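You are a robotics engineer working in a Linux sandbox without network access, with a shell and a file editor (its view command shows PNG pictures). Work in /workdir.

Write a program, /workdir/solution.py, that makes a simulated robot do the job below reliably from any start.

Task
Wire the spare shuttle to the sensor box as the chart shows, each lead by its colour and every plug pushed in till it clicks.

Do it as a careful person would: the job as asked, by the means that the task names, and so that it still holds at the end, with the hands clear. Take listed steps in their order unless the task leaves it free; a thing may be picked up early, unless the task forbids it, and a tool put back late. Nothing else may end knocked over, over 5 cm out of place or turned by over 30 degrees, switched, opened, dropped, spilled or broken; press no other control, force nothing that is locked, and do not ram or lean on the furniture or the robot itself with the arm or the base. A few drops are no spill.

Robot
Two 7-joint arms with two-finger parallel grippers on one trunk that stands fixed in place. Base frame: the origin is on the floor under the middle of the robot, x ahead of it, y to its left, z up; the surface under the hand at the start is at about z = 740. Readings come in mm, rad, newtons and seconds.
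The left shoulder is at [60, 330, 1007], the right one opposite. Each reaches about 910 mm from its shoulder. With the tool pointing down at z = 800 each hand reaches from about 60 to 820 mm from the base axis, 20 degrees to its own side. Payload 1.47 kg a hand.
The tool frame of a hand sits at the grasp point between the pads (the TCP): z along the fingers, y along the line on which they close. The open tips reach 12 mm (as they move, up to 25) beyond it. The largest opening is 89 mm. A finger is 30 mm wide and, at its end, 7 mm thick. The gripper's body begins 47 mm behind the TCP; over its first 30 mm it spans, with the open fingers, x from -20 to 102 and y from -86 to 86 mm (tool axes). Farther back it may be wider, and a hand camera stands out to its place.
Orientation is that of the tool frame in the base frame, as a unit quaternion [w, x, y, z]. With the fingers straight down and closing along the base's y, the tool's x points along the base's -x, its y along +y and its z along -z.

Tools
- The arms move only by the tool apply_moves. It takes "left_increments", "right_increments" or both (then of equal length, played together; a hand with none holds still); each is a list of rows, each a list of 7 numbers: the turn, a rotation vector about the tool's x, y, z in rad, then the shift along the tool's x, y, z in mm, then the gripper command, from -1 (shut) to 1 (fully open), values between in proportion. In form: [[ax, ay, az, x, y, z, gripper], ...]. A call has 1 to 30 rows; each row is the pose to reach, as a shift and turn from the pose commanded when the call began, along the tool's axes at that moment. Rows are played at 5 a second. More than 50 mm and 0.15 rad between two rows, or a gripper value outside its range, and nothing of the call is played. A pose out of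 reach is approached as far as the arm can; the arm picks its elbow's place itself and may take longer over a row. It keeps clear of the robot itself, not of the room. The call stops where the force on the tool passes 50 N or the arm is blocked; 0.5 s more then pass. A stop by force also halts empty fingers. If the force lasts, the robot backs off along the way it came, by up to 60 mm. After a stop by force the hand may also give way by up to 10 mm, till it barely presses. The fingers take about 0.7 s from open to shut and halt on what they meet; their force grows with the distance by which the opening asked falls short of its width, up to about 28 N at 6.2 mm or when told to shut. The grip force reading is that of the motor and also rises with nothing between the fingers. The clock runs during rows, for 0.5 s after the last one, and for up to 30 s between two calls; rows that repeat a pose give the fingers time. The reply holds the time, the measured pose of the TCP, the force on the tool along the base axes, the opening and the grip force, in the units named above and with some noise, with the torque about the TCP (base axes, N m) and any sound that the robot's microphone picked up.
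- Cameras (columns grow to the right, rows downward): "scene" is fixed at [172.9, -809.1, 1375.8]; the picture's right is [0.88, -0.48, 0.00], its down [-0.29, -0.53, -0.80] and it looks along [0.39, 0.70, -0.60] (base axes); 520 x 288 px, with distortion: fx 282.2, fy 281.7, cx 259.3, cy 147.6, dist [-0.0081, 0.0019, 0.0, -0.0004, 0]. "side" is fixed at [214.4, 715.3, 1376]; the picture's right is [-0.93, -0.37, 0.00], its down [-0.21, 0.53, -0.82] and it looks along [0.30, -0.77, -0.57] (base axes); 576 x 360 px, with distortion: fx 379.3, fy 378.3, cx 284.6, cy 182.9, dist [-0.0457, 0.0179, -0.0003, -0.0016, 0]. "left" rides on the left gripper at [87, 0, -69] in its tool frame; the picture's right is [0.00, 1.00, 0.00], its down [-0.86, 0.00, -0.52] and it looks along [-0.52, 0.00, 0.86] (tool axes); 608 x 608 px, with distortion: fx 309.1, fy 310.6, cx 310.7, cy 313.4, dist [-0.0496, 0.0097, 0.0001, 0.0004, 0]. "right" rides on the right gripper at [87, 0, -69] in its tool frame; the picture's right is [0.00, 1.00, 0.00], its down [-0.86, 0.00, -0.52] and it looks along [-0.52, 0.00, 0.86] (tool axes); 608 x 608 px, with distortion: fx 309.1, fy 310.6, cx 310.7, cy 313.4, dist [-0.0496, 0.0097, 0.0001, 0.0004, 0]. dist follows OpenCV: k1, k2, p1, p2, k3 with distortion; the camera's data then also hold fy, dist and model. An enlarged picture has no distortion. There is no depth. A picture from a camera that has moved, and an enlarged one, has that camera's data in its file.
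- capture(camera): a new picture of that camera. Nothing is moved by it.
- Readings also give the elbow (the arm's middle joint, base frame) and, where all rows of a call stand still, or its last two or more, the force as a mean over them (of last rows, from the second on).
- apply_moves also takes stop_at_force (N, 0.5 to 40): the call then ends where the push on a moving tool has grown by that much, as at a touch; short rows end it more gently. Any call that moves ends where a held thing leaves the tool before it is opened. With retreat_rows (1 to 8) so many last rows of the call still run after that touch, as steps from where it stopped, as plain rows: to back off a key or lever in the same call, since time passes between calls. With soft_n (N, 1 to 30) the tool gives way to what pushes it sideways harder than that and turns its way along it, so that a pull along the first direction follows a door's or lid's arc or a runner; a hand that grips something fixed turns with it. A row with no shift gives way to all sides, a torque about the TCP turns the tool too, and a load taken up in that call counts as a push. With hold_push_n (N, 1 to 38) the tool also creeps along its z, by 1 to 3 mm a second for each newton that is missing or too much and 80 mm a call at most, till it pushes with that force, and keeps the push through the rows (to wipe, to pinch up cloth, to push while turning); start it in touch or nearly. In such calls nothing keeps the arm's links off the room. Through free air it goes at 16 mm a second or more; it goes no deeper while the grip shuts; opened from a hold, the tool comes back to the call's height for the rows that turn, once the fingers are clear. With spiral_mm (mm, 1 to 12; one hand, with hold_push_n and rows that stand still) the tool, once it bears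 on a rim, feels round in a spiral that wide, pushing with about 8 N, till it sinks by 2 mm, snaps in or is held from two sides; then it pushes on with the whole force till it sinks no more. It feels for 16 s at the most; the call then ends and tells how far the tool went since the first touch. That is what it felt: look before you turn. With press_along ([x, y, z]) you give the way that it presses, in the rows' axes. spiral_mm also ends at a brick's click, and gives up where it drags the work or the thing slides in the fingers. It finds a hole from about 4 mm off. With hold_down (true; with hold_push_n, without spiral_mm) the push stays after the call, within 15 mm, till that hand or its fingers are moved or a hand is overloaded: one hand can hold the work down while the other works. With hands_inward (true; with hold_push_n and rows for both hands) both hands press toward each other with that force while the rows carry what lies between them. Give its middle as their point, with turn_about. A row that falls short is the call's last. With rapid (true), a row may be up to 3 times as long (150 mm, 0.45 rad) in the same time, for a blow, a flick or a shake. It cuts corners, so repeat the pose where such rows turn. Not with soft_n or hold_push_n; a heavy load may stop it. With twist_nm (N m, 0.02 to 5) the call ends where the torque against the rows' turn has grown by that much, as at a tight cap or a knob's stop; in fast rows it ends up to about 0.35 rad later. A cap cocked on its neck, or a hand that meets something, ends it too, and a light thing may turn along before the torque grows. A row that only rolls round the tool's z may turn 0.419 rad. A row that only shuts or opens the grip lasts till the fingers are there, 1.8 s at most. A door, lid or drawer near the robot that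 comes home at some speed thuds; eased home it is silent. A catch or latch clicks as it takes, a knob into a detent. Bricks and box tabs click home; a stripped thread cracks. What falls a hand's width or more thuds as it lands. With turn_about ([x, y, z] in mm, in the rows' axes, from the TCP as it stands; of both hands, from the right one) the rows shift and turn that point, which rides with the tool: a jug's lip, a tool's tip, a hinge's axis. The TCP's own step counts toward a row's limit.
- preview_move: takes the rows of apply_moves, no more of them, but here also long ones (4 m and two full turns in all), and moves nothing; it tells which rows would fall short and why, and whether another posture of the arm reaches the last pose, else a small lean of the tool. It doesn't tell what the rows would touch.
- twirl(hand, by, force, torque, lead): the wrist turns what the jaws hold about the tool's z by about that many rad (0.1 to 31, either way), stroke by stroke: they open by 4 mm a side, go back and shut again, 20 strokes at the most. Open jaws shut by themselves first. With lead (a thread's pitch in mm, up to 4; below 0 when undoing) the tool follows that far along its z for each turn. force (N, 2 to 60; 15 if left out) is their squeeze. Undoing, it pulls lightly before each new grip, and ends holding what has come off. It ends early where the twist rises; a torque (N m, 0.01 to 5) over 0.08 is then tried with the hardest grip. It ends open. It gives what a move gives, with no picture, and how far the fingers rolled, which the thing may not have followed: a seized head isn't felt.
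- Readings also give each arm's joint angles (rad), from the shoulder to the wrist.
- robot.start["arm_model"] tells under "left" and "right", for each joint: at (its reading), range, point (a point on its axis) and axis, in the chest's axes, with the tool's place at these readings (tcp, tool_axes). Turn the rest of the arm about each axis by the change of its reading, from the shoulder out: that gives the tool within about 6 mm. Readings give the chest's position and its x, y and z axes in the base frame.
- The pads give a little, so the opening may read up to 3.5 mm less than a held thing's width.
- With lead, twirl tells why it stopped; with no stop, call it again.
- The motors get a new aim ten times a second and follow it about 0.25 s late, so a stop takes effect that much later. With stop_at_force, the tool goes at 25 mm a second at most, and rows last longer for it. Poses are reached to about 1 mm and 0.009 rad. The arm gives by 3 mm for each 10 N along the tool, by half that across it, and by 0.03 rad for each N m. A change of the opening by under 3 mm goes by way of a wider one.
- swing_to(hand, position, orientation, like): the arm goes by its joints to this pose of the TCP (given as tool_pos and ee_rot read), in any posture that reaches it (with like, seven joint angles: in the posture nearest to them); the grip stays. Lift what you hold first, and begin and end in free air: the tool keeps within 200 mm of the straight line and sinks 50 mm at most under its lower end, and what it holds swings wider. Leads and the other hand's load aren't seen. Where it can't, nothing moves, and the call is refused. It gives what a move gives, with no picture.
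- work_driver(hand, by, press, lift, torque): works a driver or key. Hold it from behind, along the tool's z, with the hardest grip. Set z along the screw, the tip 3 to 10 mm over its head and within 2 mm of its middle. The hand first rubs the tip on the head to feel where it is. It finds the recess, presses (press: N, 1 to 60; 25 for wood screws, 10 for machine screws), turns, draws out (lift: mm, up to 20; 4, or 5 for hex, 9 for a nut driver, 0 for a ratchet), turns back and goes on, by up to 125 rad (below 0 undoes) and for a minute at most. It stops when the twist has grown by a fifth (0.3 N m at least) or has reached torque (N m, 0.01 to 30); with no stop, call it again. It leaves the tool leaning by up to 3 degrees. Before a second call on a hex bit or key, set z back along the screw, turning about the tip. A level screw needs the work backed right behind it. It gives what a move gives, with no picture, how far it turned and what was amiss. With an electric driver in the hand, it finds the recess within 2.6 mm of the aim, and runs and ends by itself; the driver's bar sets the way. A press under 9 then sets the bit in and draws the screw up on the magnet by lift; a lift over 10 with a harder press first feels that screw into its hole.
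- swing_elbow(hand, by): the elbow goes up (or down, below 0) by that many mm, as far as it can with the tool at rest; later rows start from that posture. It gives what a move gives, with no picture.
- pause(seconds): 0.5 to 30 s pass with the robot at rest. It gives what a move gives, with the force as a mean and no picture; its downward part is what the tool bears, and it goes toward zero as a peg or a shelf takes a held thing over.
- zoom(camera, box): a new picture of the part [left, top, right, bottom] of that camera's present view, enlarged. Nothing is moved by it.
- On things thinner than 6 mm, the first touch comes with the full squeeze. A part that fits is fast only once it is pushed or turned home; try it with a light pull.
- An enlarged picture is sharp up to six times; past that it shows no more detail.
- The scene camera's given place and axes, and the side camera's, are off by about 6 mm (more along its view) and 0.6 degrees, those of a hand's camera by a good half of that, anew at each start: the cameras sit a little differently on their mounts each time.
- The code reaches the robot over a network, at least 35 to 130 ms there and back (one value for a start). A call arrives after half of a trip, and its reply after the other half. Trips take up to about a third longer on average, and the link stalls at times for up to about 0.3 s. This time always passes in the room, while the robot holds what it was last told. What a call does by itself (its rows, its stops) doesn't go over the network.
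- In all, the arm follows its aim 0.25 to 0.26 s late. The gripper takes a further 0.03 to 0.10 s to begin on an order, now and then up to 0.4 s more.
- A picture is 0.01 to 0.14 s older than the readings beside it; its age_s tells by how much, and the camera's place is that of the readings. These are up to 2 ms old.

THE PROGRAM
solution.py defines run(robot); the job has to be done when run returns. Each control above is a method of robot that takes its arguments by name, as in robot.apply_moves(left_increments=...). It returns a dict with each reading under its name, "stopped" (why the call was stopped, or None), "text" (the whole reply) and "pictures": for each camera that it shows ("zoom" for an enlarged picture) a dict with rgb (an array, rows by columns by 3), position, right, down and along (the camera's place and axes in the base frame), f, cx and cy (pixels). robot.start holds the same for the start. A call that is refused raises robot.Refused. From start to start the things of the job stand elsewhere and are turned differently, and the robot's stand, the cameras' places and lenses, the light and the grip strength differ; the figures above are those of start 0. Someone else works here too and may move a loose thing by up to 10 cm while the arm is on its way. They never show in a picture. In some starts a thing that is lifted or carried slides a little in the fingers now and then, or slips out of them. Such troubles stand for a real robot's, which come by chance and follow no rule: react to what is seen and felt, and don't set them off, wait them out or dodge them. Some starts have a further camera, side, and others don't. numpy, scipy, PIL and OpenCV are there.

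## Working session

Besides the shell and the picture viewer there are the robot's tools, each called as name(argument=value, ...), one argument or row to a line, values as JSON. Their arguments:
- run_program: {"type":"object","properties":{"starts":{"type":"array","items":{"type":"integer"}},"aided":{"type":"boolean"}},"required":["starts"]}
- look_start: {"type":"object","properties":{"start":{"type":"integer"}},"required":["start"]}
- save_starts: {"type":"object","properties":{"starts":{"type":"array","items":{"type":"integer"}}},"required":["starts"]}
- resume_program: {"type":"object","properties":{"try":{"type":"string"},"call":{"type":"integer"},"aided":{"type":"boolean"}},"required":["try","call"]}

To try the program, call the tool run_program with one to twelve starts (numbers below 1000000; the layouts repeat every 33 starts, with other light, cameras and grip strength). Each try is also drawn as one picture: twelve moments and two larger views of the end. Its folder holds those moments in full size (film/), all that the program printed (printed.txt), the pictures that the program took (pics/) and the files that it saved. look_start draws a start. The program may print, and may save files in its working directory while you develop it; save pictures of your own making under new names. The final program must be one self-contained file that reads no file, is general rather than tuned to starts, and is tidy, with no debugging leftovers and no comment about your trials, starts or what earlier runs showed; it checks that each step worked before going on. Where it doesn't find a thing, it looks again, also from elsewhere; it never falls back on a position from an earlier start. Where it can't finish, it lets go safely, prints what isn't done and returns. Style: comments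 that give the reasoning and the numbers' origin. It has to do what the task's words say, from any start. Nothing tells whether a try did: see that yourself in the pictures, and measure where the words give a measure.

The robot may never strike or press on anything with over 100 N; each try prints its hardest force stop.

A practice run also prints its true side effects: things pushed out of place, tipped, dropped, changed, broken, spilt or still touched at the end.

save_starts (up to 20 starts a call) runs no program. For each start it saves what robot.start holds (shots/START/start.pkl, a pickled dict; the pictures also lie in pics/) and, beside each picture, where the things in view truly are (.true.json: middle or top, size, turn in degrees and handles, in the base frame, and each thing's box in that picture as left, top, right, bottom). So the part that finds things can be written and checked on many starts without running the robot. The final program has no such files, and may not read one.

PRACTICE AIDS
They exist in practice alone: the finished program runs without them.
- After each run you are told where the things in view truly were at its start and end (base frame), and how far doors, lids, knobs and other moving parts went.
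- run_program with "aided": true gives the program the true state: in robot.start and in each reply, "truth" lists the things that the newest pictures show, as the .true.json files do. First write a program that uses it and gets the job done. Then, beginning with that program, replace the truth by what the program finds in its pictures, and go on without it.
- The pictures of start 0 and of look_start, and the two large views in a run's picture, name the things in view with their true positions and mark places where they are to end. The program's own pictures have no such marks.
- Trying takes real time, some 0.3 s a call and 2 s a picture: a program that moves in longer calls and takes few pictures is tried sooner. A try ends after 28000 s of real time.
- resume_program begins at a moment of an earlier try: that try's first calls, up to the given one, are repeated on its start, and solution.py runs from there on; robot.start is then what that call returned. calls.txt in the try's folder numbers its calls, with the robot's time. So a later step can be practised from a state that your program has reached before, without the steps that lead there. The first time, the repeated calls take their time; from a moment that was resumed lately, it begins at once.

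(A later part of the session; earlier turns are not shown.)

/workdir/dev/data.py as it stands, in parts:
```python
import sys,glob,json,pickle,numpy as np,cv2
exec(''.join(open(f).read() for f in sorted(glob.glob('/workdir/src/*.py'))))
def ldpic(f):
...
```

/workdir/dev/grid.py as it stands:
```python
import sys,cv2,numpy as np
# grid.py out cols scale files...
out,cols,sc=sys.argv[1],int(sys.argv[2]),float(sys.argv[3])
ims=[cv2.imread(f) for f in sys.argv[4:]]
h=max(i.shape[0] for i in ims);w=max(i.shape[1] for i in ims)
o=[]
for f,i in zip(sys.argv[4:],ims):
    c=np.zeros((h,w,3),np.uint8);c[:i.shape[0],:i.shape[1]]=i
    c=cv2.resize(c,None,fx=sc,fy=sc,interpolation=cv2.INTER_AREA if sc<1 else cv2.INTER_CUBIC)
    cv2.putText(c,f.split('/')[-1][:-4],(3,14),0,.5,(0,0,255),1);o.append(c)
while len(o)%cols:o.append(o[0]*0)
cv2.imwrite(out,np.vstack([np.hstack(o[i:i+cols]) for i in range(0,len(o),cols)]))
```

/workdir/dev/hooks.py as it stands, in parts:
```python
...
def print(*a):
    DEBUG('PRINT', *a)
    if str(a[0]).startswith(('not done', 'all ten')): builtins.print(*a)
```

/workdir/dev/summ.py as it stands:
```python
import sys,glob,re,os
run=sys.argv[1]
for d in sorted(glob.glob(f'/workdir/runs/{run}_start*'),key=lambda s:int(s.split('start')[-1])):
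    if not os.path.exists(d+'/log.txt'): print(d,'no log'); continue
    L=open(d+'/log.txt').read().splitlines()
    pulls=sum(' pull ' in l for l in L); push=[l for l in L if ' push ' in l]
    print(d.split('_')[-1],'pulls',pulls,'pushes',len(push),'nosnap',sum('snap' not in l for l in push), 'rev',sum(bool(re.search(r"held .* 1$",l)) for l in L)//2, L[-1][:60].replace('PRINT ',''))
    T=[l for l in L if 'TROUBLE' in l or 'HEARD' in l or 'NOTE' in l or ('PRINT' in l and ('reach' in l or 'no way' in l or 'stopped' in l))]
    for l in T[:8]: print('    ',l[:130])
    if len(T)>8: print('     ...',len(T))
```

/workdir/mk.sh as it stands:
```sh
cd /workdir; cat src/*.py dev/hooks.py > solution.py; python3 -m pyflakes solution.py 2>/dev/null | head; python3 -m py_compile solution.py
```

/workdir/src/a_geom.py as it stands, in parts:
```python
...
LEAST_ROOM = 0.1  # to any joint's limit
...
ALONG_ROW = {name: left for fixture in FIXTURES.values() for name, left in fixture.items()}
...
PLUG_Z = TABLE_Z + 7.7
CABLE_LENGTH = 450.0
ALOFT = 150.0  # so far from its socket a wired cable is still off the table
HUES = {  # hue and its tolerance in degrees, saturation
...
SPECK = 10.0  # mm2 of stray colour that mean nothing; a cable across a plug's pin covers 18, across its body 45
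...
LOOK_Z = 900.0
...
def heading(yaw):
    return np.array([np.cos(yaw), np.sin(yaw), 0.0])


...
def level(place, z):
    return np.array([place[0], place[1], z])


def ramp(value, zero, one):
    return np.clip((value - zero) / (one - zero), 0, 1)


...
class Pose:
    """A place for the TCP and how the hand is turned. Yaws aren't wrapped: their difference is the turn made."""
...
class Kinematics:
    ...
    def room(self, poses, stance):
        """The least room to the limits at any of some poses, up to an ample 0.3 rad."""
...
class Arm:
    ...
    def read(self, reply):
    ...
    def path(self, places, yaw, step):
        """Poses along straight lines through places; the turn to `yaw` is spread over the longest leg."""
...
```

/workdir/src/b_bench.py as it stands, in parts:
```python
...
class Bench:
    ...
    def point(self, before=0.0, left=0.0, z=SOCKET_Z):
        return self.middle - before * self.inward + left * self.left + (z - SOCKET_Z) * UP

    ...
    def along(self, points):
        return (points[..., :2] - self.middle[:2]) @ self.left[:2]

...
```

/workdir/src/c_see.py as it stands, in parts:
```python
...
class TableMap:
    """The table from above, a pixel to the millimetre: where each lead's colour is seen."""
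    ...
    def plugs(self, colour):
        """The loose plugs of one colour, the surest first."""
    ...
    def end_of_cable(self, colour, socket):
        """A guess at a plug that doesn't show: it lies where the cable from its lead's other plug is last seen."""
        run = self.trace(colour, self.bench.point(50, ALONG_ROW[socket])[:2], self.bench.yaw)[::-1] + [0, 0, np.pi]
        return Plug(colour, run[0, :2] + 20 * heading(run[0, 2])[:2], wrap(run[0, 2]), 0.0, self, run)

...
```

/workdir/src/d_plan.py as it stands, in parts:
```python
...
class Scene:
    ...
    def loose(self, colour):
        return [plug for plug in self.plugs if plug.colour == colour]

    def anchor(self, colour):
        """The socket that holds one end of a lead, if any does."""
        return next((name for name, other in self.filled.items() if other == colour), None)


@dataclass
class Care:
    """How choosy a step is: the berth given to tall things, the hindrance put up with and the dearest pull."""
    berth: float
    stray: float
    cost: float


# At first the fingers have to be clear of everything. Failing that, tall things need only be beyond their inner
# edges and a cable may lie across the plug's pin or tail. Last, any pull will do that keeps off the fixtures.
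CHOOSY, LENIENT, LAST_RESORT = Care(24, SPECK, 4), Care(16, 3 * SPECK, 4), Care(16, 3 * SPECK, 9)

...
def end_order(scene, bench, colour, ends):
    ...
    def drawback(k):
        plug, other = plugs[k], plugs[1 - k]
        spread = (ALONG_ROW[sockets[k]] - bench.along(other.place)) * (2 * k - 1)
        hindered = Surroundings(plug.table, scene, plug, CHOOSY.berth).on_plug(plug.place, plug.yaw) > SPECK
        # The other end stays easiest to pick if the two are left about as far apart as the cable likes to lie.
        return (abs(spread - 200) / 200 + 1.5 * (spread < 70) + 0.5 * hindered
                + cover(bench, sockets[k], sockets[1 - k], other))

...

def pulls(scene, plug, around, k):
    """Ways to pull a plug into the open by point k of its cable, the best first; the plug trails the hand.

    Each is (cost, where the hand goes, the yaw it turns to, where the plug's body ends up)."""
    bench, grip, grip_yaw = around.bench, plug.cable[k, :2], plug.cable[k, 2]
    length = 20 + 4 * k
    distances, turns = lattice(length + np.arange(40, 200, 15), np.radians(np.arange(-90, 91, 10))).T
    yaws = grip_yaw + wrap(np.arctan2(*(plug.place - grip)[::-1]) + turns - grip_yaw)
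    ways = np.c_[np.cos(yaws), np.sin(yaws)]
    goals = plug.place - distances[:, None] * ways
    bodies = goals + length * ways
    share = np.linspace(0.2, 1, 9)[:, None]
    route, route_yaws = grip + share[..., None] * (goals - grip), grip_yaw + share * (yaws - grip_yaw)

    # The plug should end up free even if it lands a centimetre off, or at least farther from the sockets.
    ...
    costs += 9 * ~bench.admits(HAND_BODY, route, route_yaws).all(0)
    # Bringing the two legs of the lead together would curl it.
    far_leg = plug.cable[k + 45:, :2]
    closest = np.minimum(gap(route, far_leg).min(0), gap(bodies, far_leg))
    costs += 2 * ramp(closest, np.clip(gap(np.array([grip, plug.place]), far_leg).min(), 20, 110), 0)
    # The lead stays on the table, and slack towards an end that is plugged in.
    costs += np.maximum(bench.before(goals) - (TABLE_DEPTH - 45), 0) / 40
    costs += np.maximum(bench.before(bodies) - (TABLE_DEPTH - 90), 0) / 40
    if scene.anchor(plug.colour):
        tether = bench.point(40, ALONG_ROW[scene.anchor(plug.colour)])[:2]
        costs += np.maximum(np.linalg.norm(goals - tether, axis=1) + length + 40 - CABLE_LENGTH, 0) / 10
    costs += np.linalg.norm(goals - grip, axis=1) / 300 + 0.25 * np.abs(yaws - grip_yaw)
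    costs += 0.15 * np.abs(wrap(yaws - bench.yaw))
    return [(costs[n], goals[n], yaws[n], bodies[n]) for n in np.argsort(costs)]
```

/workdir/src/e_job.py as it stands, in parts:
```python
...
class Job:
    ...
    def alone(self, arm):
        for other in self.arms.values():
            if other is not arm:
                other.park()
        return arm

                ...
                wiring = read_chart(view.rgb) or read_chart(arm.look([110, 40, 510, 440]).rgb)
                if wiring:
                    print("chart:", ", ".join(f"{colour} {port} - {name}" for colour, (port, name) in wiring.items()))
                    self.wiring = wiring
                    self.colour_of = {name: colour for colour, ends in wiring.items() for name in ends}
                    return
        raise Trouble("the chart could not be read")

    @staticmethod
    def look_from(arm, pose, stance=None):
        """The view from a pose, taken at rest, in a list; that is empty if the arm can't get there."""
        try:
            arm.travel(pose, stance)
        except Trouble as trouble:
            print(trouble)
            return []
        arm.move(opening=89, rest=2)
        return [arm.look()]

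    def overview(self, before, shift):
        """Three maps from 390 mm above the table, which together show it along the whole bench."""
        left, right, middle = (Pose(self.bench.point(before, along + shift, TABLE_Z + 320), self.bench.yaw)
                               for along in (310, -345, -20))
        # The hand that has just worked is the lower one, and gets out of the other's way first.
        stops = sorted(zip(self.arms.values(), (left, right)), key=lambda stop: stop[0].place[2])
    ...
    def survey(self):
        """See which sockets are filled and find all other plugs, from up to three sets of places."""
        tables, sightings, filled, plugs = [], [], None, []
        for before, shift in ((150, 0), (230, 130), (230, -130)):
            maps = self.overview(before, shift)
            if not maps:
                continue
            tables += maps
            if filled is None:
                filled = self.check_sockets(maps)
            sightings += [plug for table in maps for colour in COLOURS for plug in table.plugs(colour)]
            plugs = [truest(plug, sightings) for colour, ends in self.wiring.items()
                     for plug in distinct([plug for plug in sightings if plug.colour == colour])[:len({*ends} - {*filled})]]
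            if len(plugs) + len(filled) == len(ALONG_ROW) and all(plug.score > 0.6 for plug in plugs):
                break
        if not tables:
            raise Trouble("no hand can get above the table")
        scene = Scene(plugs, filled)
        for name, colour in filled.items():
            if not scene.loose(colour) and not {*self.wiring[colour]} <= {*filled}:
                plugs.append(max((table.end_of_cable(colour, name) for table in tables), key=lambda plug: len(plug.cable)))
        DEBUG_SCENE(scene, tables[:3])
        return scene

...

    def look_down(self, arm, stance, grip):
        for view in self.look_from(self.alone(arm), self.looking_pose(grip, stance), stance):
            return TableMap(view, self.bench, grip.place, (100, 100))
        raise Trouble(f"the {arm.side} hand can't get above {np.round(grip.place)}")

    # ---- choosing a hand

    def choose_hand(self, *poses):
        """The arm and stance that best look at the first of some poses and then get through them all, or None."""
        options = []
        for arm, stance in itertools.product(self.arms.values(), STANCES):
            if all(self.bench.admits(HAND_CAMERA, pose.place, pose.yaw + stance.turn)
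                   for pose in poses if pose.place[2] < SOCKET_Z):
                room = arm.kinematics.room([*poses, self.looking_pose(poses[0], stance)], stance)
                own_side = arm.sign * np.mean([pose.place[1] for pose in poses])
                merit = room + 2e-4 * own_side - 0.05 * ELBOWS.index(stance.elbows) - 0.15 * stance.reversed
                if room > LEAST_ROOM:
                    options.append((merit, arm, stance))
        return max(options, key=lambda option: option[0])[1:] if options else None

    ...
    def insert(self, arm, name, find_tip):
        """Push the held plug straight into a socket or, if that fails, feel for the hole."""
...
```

```bash
cd /workdir && cp solution.py dev/sol_022.py && python3 dev/summ.py 022; grep -v ' held \| push \| descend \|harms' runs/022_start26/log.txt | cut -c1-150 | awk '{split($1,a,"["); if (a[2]+0>=330) print}' | head -50; ls runs/022_start26/map*
```

```text
start9 pulls 2 pushes 10 nosnap 0 rev 0 [408 t690] all ten plugs are in
start16 pulls 4 pushes 10 nosnap 0 rev 0 [465 t784] all ten plugs are in
start17 pulls 3 pushes 10 nosnap 0 rev 1 [431 t762] all ten plugs are in
start18 pulls 4 pushes 10 nosnap 0 rev 0 [454 t754] all ten plugs are in
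start19 pulls 2 pushes 10 nosnap 0 rev 0 [420 t707] all ten plugs are in
     [235 t381] TROUBLE the orange plug is no longer where it was seen
start20 pulls 3 pushes 11 nosnap 1 rev 0 [439 t746] all ten plugs are in
     [289 t488] NOTE stop call stopped in row 6 (left hand): it sank and bears again, or is held from two sides; the commanded pose is 
start21 pulls 4 pushes 10 nosnap 0 rev 0 [461 t787] all ten plugs are in
start22 pulls 5 pushes 10 nosnap 0 rev 0 [518 t889] all ten plugs are in
     [308 t521] TROUBLE the green plug is no longer where it was seen
     [321 t539] TROUBLE the green plug is no longer where it was seen
     [334 t557] TROUBLE the green plug is no longer where it was seen
start23 pulls 3 pushes 10 nosnap 0 rev 0 [436 t735] all ten plugs are in
start24 pulls 3 pushes 10 nosnap 0 rev 0 [434 t724] all ten plugs are in
start25 pulls 3 pushes 10 nosnap 0 rev 0 [435 t744] all ten plugs are in
start26 pulls 2 pushes 9 nosnap 0 rev 0 [648 t1055] not done: no plug in END SENSOR
     [411 t701] TROUBLE no loose plug can be got at
     [433 t732] TROUBLE no loose plug can be got at
     [455 t764] TROUBLE no loose plug can be got at
     [474 t790] TROUBLE no loose plug can be got at
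     [493 t818] TROUBLE no loose plug can be got at
     [512 t847] TROUBLE no loose plug can be got at
     [531 t874] TROUBLE no loose plug can be got at
     [550 t903] TROUBLE no loose plug can be got at
     ... 13
[334 t567] close [396.1 423.8] 16.2 1.0 0.0 0.0
[342 t588] carry [-0.2  0.4  0. ] 15.1 False 
[360 t614] SCENE ['1', '3', '4', '5', 'HOME SENSOR', 'PART SENSOR', 'VALVE BACK', 'VALVE OUT'] [] 2
[360 t614] STEP green END SENSOR [ 621.5 -373.6] -46.6 0.94 ('right', -1, 0.7) 24 4
[365 t624] close [ 619.  -368.9] -45.5 0.84 100.0 0.0
[365 t624] plans None 4
[365 t624] STEP green END SENSOR [ 621.5 -373.6] -46.6 0.94 ('right', -1, 0.7) 16 4
[368 t626] close [ 619.  -368.9] -45.5 0.84 100.0 0.0
[368 t626] plans None 4
[368 t626] STEP blue 2 [448.8 193.1] -22.9 1.0 ('left', 0, 0.7) 24 4
[374 t637] close [449.3 191.9] -23.7 1.0 0.0 0.0
[382 t656] carry [ 0.5  0.  -0.1] 14.7 False 
[400 t686] SCENE ['1', '2', '3', '4', '5', 'HOME SENSOR', 'PART SENSOR', 'VALVE BACK', 'VALVE OUT'] [] 1
[400 t686] STEP green END SENSOR [ 621.4 -373.3] -46.5 0.92 ('right', -1, 0.7) 24 4
[405 t697] close [ 618.9 -369.5] -46.17 0.83 100.0 0.0
[405 t697] plans None 4
[405 t697] STEP green END SENSOR [ 621.4 -373.3] -46.5 0.92 ('right', -1, 0.7) 16 4
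[408 t699] close [ 618.9 -369.4] -46.0 0.82 100.0 0.0
[408 t699] plans None 4
[408 t699] STEP green END SENSOR [ 621.4 -373.3] -46.5 0.92 ('right', -1, 0.7) 16 9
[411 t701] close [ 618.9 -369.4] -46.0 0.82 100.0 0.0
[411 t701] plans None 9
[411 t701] PRINT no loose plug can be got at; looking again
[411 t701] TROUBLE no loose plug can be got at
[422 t717] SCENE ['1', '2', '3', '4', '5', 'HOME SENSOR', 'PART SENSOR', 'VALVE BACK', 'VALVE OUT'] [] 1
[422 t717] STEP green END SENSOR [ 621.8 -373.9] -46.5 0.92 ('right', -1, 0.7) 24 4
[427 t728] close [ 618.7 -369.4] -46.67 0.84 100.0 0.0
[427 t728] plans None 4
[427 t728] STEP green END SENSOR [ 621.8 -373.9] -46.5 0.92 ('right', -1, 0.7) 16 4
[430 t730] close [ 618.6 -369.2] -46.7 0.83 100.0 0.0
[430 t730] plans None 4
[430 t730] STEP green END SENSOR [ 621.8 -373.9] -46.5 0.92 ('right', -1, 0.7) 16 9
[433 t732] close [ 618.6 -369.2] -46.7 0.83 100.0 0.0
[433 t732] plans None 9
[433 t732] PRINT no loose plug can be got at; looking again
[433 t732] TROUBLE no loose plug can be got at
[444 t748] SCENE ['1', '2', '3', '4', '5', 'HOME SENSOR', 'PART SENSOR', 'VALVE BACK', 'VALVE OUT'] [] 1
[444 t748] STEP green END SENSOR [ 621.2 -373.1] -46.0 0.96 ('right', -1, 0.7) 24 4
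[449 t759] close [ 618.7 -369.4] -46.5 0.83 100.0 0.0
[449 t759] plans None 4
[449 t759] STEP green END SENSOR [ 621.2 -373.1] -46.0 0.96 ('right', -1, 0.7) 16 4
[452 t761] close [ 618.7 -369.4] -46.5 0.83 100.0 0.0
[452 t761] plans None 4
[452 t761] STEP green END SENSOR [ 621.2 -373.1] -46.0 0.96 ('right', -1, 0.7) 16 9
[455 t764] close [ 618.7 -369.4] -46.5 0.83 100.0 0.0
[455 t764] plans None 9
[455 t764] PRINT no loose plug can be got at; looking again
[455 t764] TROUBLE no loose plug can be got at
[466 t778] SCENE ['1', '2', '3', '4', '5', 'HOME SENSOR', 'PART SENSOR', 'VALVE BACK', 'VALVE OUT'] [] 1
[466 t778] STEP green END SENSOR [ 621.8 -373.7] -46.5 0.94 ('right', -1, 0.7) 16 4
runs/022_start26/map01.jpg
runs/022_start26/map02.jpg
runs/022_start26/map03.jpg
runs/022_start26/map04.jpg
runs/022_start26/map05.jpg
runs/022_start26/map06.jpg
runs/022_start26/map07.jpg
runs/022_start26/map08.jpg
runs/022_start26/map09.jpg
runs/022_start26/map10.jpg
runs/022_start26/map11.jpg
runs/022_start26/map12.jpg
runs/022_start26/map13.jpg
runs/022_start26/map14.jpg
runs/022_start26/map15.jpg
runs/022_start26/map16.jpg
runs/022_start26/map17.jpg
runs/022_start26/map18.jpg
runs/022_start26/map19.jpg
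runs/022_start26/map20.jpg
runs/022_start26/map21.jpg
runs/022_start26/map22.jpg
runs/022_start26/map23.jpg
runs/022_start26/map24.jpg
```

```bash
cd /workdir && python3 dev/grid.py dev/g.png 2 0.9 runs/022_start26/map0[1-6].jpg runs/022_start26/map1[12].jpg runs/022_start22/map0[89].jpg runs/022_start22/map1[0-5].jpg; grep -v ' held \| push \| descend \|harms' runs/022_start26/log.txt | cut -c1-150 | head -40; ls runs/022_start26/film | head -20
```

```text
[6 t11] row 5.88 [582.  64. 780.] 0.0
[45 t57] bench 14 [584.8  69.4 780. ] -0.0 True
[49 t62] PRINT chart: yellow 1 - HOME SENSOR, blue 2 - VALVE OUT, orange 3 - PART SENSOR, black 4 - VALVE BACK, green 5 - END SENSOR
[58 t73] SCENE [] [] 10
[58 t73] STEP yellow HOME SENSOR [538.4  92.3] -6.33 1.0 ('left', 0, 0.7) 24 4
[62 t79] close [536.4  92.8] -6.59 1.0 0.0 0.0
[70 t102] carry [-0.6  0.2  0.5] 14.9 False 
[87 t131] SCENE ['HOME SENSOR'] [('bla', 0.81)] 9
[87 t131] STEP yellow 1 [535.2 240.9] 33.29 0.96 ('left', 0, 0.7) 24 4
[91 t137] close [535.1 242. ] 35.15 1.0 0.0 0.0
[99 t155] carry [-0.2  0.3 -0.4] 14.9 False 
[117 t183] SCENE ['1', 'HOME SENSOR'] [] 8
[117 t183] STEP black VALVE BACK [515.4 333.7] -23.33 0.99 ('left', 0, 0.7) 24 4
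[121 t190] close [513.7 334.8] -22.8 1.0 0.0 0.0
[129 t207] carry [ 0.   0.  -0.1] 14.8 False 
[146 t233] SCENE ['1', 'HOME SENSOR', 'VALVE BACK'] [('bla', 0.85)] 7
[146 t233] STEP black 4 [440.7 104. ] -56.0 0.85 ('right', 0, 0.7) 24 4
[150 t240] close [441.2 103.1] -54.37 0.89 77.04 80.8
[150 t240] plans 6 0.59
[150 t240] pull black 6 [414.3 139.1] -47.0 [345.1 166.1] -33.0 left 0
[154 t248] cable [414.6 139.4  -0.8] [52.4  0.1  0.   0.   0.   0. ]
[160 t258] cable width 3.0
[161 t262] carry [ 0.3  0.6 -0.7] 3.0 False 
[173 t284] SCENE ['1', 'HOME SENSOR', 'VALVE BACK'] [] 7
[173 t284] STEP orange PART SENSOR [ 494.4 -122.4] -22.68 0.99 ('right', 0, 0.7) 24 4
[177 t290] close [ 494.6 -124.2] -24.4 0.98 228.85 53.03
[177 t290] plans 19 1.0
[177 t290] pull orange 19 [404.9 -87.9] -21.18 [ 328.5 -119.3] -1.06 right 0
[180 t294] cable [401.7 -85.   -0.4] [24.5  9.   3.6  0.6  0.   0. ]
[186 t303] cable width 3.6
[187 t308] carry [ 0.2 -1.2  0.1] 3.6 False 
[199 t327] SCENE ['1', 'HOME SENSOR', 'VALVE BACK'] [] 7
[199 t327] STEP orange PART SENSOR [ 433.1 -133.3] -5.87 1.0 ('right', 0, 0.7) 24 4
[203 t333] close [ 433. -134.] -5.95 1.0 0.0 0.0
[211 t353] carry [-0.7  0.4  0.5] 14.9 False 
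[229 t379] SCENE ['1', 'HOME SENSOR', 'PART SENSOR', 'VALVE BACK'] [] 6
[229 t379] STEP orange 3 [541.9  -7.7] -5.17 1.0 ('left', 0, 0.7) 24 4
[233 t384] close [539.5  -6.6] -4.76 1.0 0.0 0.0
[241 t402] carry [0.5 0.5 0.8] 14.4 False 
[259 t430] SCENE ['1', '3', 'HOME SENSOR', 'PART SENSOR', 'VALVE BACK'] [] 5
00_0s.png
01_35s.png
02_71s.png
03_118s.png
04_174s.png
05_250s.png
06_353s.png
07_491s.png
08_675s.png
09_792s.png
10_929s.png
11_1055s.png
```

View /workdir/dev/g.png

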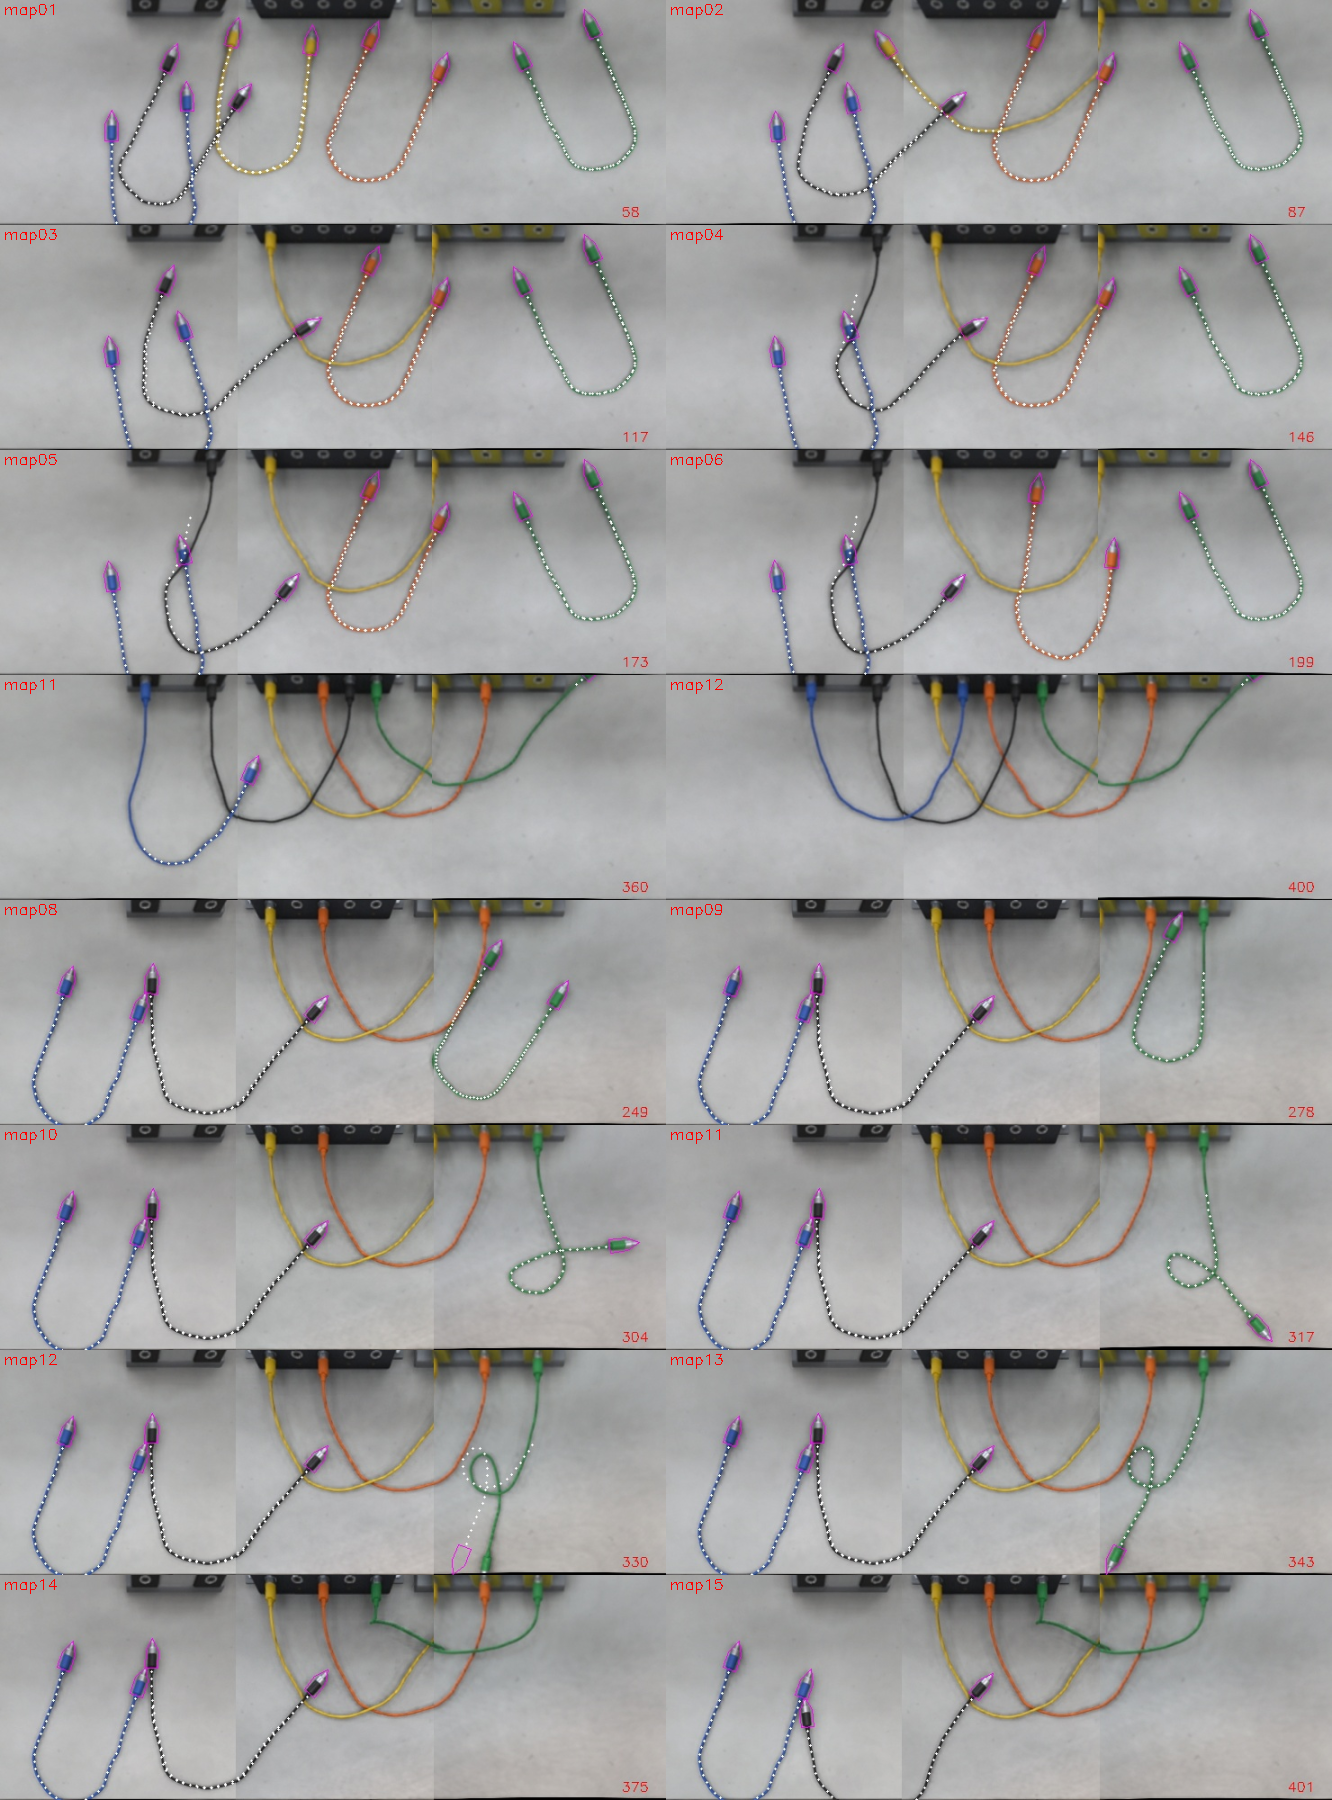

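```bash
cd /workdir && grep -v 'harms' runs/022_start20/log.txt | cut -c1-150 | awk '{split($1,a,"["); if (a[2]+0>=262 && a[2]+0<=300) print}'; grep -v ' held \| push \| descend \|harms' runs/022_start19/log.txt | cut -c1-150 | awk '{split($1,a,"["); if (a[2]+0>=170 && a[2]+0<=330) print}';  python3 dev/grid.py dev/g.png 2 0.9 runs/022_start19/map0[4-9].jpg runs/022_start19/map1[0-3].jpg; grep -h ' push ' runs/02[02]_*/log.txt | sed 's/.*\[ *\(.*\)\].*/\1/' | python3 -c "
import sys,numpy as np
a=np.array([[float(x) for x in l.split()] for l in sys.stdin]);print(len(a),a.mean(0),a.std(0),a.min(0),a.max(0))"
```

```text
[262 t446] SCENE ['2', '3', '5', 'END SENSOR', 'HOME SENSOR', 'PART SENSOR', 'VALVE OUT'] [] 3
[262 t446] STEP yellow 1 [500.2 183.7] 65.71 0.99 ('left', 0, 0.7) 24 4
[266 t454] close [500.2 186.5] 64.7 1.0 0.0 0.0
[270 t461] descend 0.4 [0.1 0.5] True
[273 t464] held 14.8 0.5 1.18 [] -1
[274 t472] carry [ 1.  -0.1 -1.4] 14.8 False 
[275 t472] held 14.8 0.9 1.07 [] -1
[281 t480] push False [ 0.   0.2 -1.6] 
[283 t482] held 14.8 0.9 1.09 [] -1
[289 t488] NOTE stop call stopped in row 6 (left hand): it sank and bears again, or is held from two sides; the commanded pose is now th
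[289 t491] push True [10.9  0.3 -0.6] snap
[300 t509] SCENE ['1', '2', '3', '5', 'END SENSOR', 'HOME SENSOR', 'PART SENSOR', 'VALVE OUT'] [] 2
[300 t509] STEP black 4 [496.7 113.1] -14.0 0.99 ('left', 0, 0.7) 24 4
[175 t278] SCENE ['1', '5', 'END SENSOR', 'HOME SENSOR'] [] 6
[175 t278] STEP orange PART SENSOR [ 551.3 -218.7] -17.0 1.0 ('right', 0, 0.7) 24 4
[179 t284] close [ 551.1 -218.8] -18.23 1.0 0.0 0.0
[187 t301] carry [-0.7  0.1  0.3] 14.8 False 
[205 t327] SCENE ['1', '5', 'END SENSOR', 'HOME SENSOR', 'PART SENSOR'] [] 5
[205 t327] STEP orange 3 [593.4 -98.7] -19.44 1.0 ('right', 0, 0.7) 24 4
[209 t334] close [590.9 -97.2] -18.63 1.0 101.04 0.0
[209 t334] plans 44 2.62
[209 t334] pull orange 44 [407.5 -88.9] 53.16 [ 383.1 -205.8] 27.0 right 0
[212 t338] cable [407.4 -88.9   0.9] [3.5 0.  0.  0.  0.  0. ]
[218 t348] cable width 3.8
[219 t354] carry [-0.1 -0.3 -0.3] 3.8 False 
[231 t374] SCENE ['1', '5', 'END SENSOR', 'HOME SENSOR', 'PART SENSOR'] [] 5
[231 t374] STEP orange 3 [ 567.6 -295. ] -38.0 1.0 ('right', 0, 0.7) 24 4
[235 t381] close [ 567.6 -295. ] -38.0 False 1.58 0.0
[235 t381] PRINT the orange plug is no longer where it was seen; looking again
[235 t381] TROUBLE the orange plug is no longer where it was seen
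[244 t390] SCENE ['1', '5', 'END SENSOR', 'HOME SENSOR', 'PART SENSOR'] [] 5
[244 t390] STEP orange 3 [ 408.4 -400.6] -107.07 1.0 ('right', 0, 0.7) 24 4
[248 t398] close [ 402.  -400.3] -109.7 1.0 0.0 0.0
[257 t431] carry [-0.1 -0.3  0.3] 14.8 False 
[274 t456] SCENE ['1', '3', '5', 'END SENSOR', 'HOME SENSOR', 'PART SENSOR'] [] 4
[274 t456] STEP blue 2 [524.  190.3] 30.97 1.0 ('left', 0, 0.7) 24 4
[278 t461] close [524.4 191.5] 32.08 1.0 0.0 0.0
[286 t481] carry [-0.5 -0.4 -0.5] 14.8 False 
[304 t508] SCENE ['1', '2', '3', '5', 'END SENSOR', 'HOME SENSOR', 'PART SENSOR'] [('bla', 0.79), ('bla', 0.77)] 3
[304 t508] STEP blue VALVE OUT [451.1 293.7] 41.1 1.0 ('left', 0, 0.7) 24 4
[308 t513] close [451.8 294.4] 41.36 1.0 0.0 0.0
[316 t533] carry [ 0.3 -0.5 -0.2] 14.8 False 
177 [10.50734463 -0.21186441 -0.1819209 ] [0.93651733 0.33179094 0.4493696 ] [ 0.  -0.9 -2.9] [11.9  0.8  0.8]
```

View /workdir/dev/g.png

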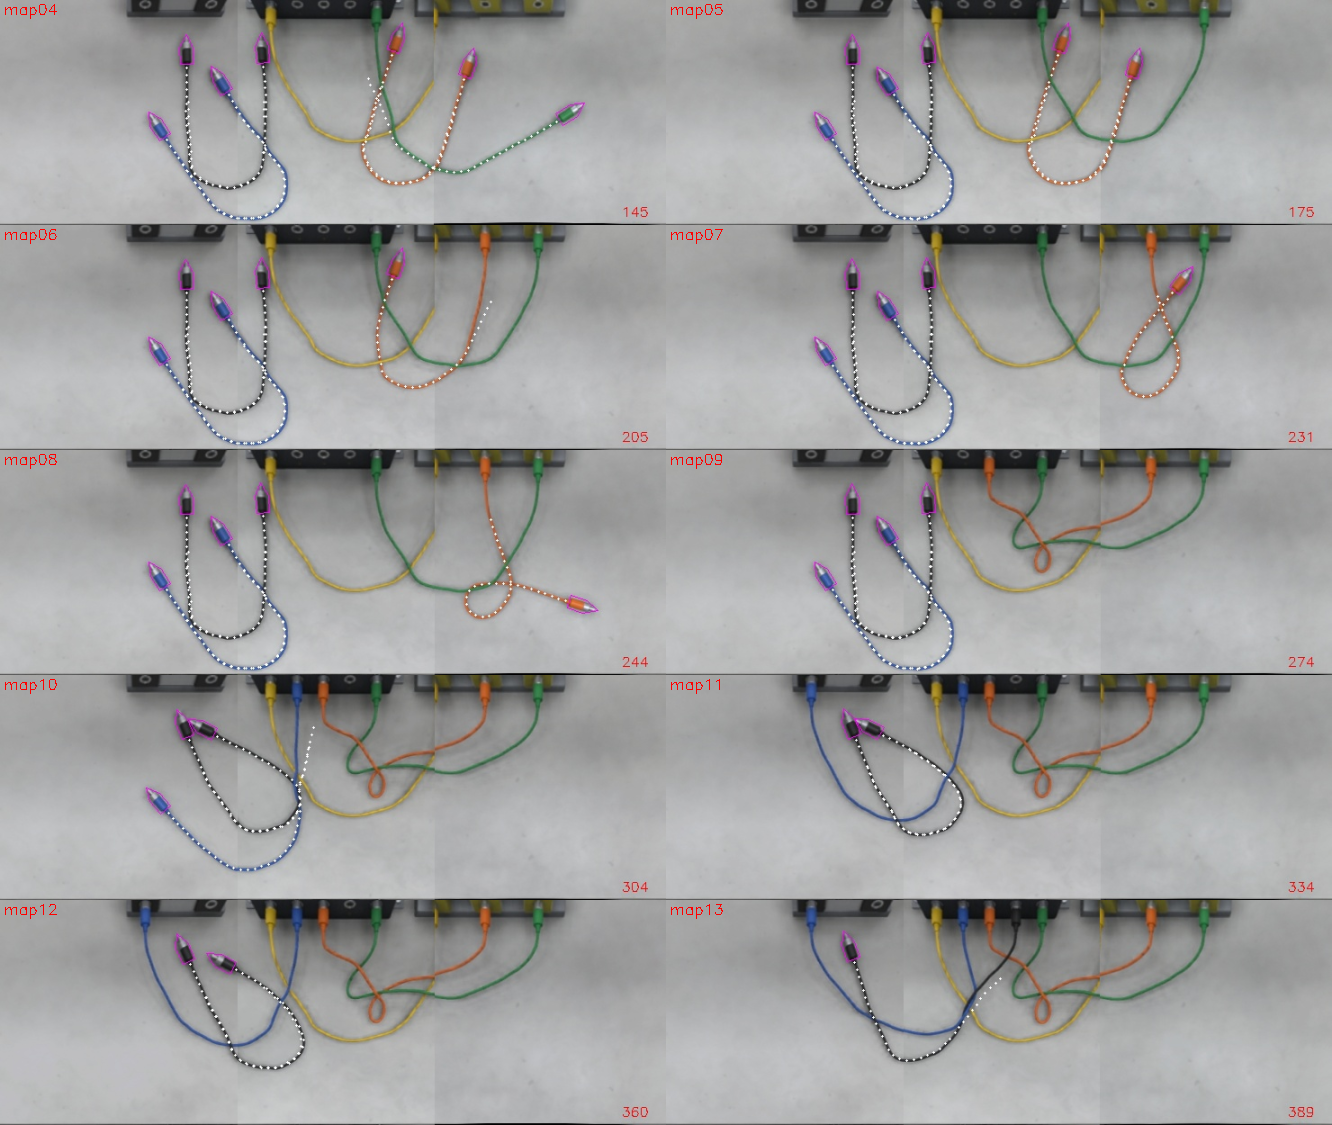

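```bash
cd /workdir && cat > dev/pulls.py <<'EOF'
import sys,glob,re
for d in sorted(sum((glob.glob(f'/workdir/runs/{r}_start*') for r in sys.argv[1:]),[])):
    L=open(d+'/log.txt').read().splitlines(); out=[]; last=None; mid=None
    for l in L:
        if ' bench ' in l: mid=float(re.search(r'bench \d+ \[ *([-\d.]+)',l)[1])
        if ' STEP ' in l: last='nohand' if 'None' in l else None
        m=re.search(r'close \[ *([-\d.]+) +([-\d.]+) *\] (\S+) (\S+) (\S+) (\S+)',l)
        if m: last=f'h{float(m[5]):.0f}'+(f'(b{mid-float(m[1]):.0f},y{float(m[3]):.0f})' if 100<=float(m[5])<125 else '')
        m=re.search(r'plans (\d+) (\S+)',l)
        if m: plan=f'k{m[1]}/{float(m[2]):.1f}'
        m=re.search(r'pull (\w+) (\d+)',l)
        if m: col=m[1][:3]; k=m[2]
        if 'cable width' in l: out.append(f'{col}:{last}:{plan if "022"<=d.split("/")[-1] else k}')
    print(d.split('/')[-1],*out)
EOF
python3 dev/pulls.py 020 022
```

```text
020_start11 yel:None:28 gre:h22:14 bla:h100(b36,y37):5 blu:None:4
020_start12 yel:None:4 gre:h412:17 blu:None:4
020_start13 yel:h504:53 bla:h30:11 yel:h522:22 yel:h23:4
020_start15 blu:h501:4 blu:h36:5 ora:h195:12 ora:h200:8
020_start5 blu:h191:12
020_start9 bla:None:8 blu:None:60 blu:h36:17 blu:h36:16
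022_start16 yel:nohand:k5/0.3 gre:h150:k48/2.4 gre:h134:k14/0.8 bla:h165:k4/0.3
022_start17 yel:nohand:k6/1.4 yel:h583:k6/0.5 gre:h29:k6/0.5
022_start18 yel:nohand:k7/0.5 gre:h976:k36/2.8 gre:h104(b110,y14):k20/1.6 blu:h28:k4/0.3
022_start19 ora:h101(b44,y-19):k44/2.6 bla:h141:k4/0.4
022_start20 bla:h151:k4/1.1 bla:h100(b27,y1):k4/0.3 bla:h691:k14/0.8
022_start21 yel:h729:k43/2.5 yel:h108(b155,y63):k46/2.2 bla:h100(b30,y13):k4/0.3 gre:h100(b12,y-56):k21/1.2
022_start22 yel:nohand:k56/2.6 yel:nohand:k29/1.5 yel:h197:k4/0.3 gre:h339:k37/2.5 bla:h30:k17/1.2
022_start23 gre:h12:k14/1.0 yel:h1090:k37/2.4 yel:h185:k20/1.3
022_start24 yel:h355:k5/0.5 gre:h100(b28,y-49):k11/0.7 blu:h75:k4/0.3
022_start25 ora:h99:k4/0.6 yel:h147:k42/3.1 yel:h94:k5/0.8
022_start26 bla:h77:k6/0.6 ora:h229:k19/1.0
022_start9 bla:h100(b39,y-11):k5/0.3 bla:h658:k28/2.3
```

```bash
cd /workdir && cat > dev/ed.py <<'EOF'
A,B,BB,C,CC,D,E=['/workdir/src/'+n+'.py' for n in ('a_geom','b_bench','bb_chart','c_see','cc_held','d_plan','e_job')]
def sub(path, old, new, n=1):
    s=open(path).read(); assert s.count(old)>=1,(path,old); assert n==0 or s.count(old)==n,(path,old,s.count(old)); open(path,'w').write(s.replace(old,new))
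EOF
python3 - <<'EOF'
import sys; sys.path.insert(0,'/workdir/dev')
from ed import *
sub(D,'Care(24, SPECK, 4), Care(16','Care(24, SPECK, 2), Care(16')
sub(D,'1.5 * (spread < 70)','1.5 * ramp(spread, 125, 60)')
sub(D,'def pulls(scene, plug, around, k):','def pulls(scene, plug, name, around, k):')
sub(D,'    length = 20 + 4 * k\n','    length = np.linalg.norm(plug.place - plug.cable[0, :2]) + 4 * k\n')
sub(D,'''    if scene.anchor(plug.colour):
        tether = bench.point(40, ALONG_ROW[scene.anchor(plug.colour)])[:2]
        costs += np.maximum(np.linalg.norm(goals - tether, axis=1) + length + 40 - CABLE_LENGTH, 0) / 10
''','''    if anchor := scene.anchor(plug.colour):
        tether = bench.point(40, ALONG_ROW[anchor])[:2]
        costs += np.maximum(np.linalg.norm(goals - tether, axis=1) + length + 40 - CABLE_LENGTH, 0) / 10
        # From that end the cable needs room to bend round as it likes to, else the plug rolls over into a curl.
        aside = (bench.along(goals) - ALONG_ROW[anchor]) * np.sign(ALONG_ROW[name] - ALONG_ROW[anchor])
        costs += np.clip(BEND_RADIUS * (1 + np.cos(yaws - bench.yaw)) - aside, 0, 120) / 40
''')
sub(A,'CABLE_LENGTH = 450.0\n','CABLE_LENGTH, BEND_RADIUS = 450.0, 60.0\n')
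sub(E,'pulls(scene, plug, around, k)','pulls(scene, plug, name, around, k)')
sub(E,'''            if not scene.loose(colour) and not {*self.wiring[colour]} <= {*filled}:
                plugs.append(max((table.end_of_cable(colour, name) for table in tables), key=lambda plug: len(plug.cable)))
''','''            if not {*self.wiring[colour]} <= {*filled}:
                scene.follow(max((table.end_of_cable(colour, name) for table in tables), key=lambda plug: len(plug.cable)))
''')
sub(D,'''        return next((name for name, other in self.filled.items() if other == colour), None)
''','''        return next((name for name, other in self.filled.items() if other == colour), None)

    def follow(self, guess):
        """Make up for a plug that doesn't show, or whose cable is hidden right behind it, from the lead's other end."""
        if not self.loose(guess.colour):
            self.plugs.append(guess)
        plug = self.loose(guess.colour)[0]
        run = guess.cable[np.linalg.norm(guess.cable[:, :2] - plug.place, axis=1) > 20]
        if len(plug.cable) < min(len(run), 12):
            plug.cable = run
''')
sub(E,'''    @staticmethod
    def looking_pose(grip, stance):
        """Where the camera is nearly straight above a grip, 220 mm from the table."""
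        return Pose(level(grip.place + 52 * heading(grip.yaw + stance.turn), LOOK_Z), grip.yaw)

    def look_down(self, arm, stance, grip):
        for view in self.look_from(self.alone(arm), self.looking_pose(grip, stance), stance):
            return TableMap(view, self.bench, grip.place, (100, 100))
        raise Trouble''','''    def look_down(self, arm, stance, grip):
        """A map from 220 mm above a grip. The camera is behind the hand, which goes as far ahead as it can."""
        for ahead in (52, 25, 0):
            pose = Pose(level(grip.place + ahead * heading(grip.yaw + stance.turn), LOOK_Z), grip.yaw)
            if arm.kinematics.room([pose], stance) > LEAST_ROOM:
                for view in self.look_from(self.alone(arm), pose, stance):
                    return TableMap(view, self.bench, grip.place, (100, 100))
        raise Trouble''')
sub(E,'''        """The arm and stance that best look at the first of some poses and then get through them all, or None."""
''','''        """The arm and stance that best come down to the first of some poses and get through them all, or None."""
''')
sub(E,'''[*poses, self.looking_pose(poses[0], stance)]''','''[*poses, Pose(level(poses[0].place, LOOK_Z), poses[0].yaw)]''')
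EOF
sh mk.sh && python3 -c "import solution" ; rm -f log.txt
```

```text
(no output)
```

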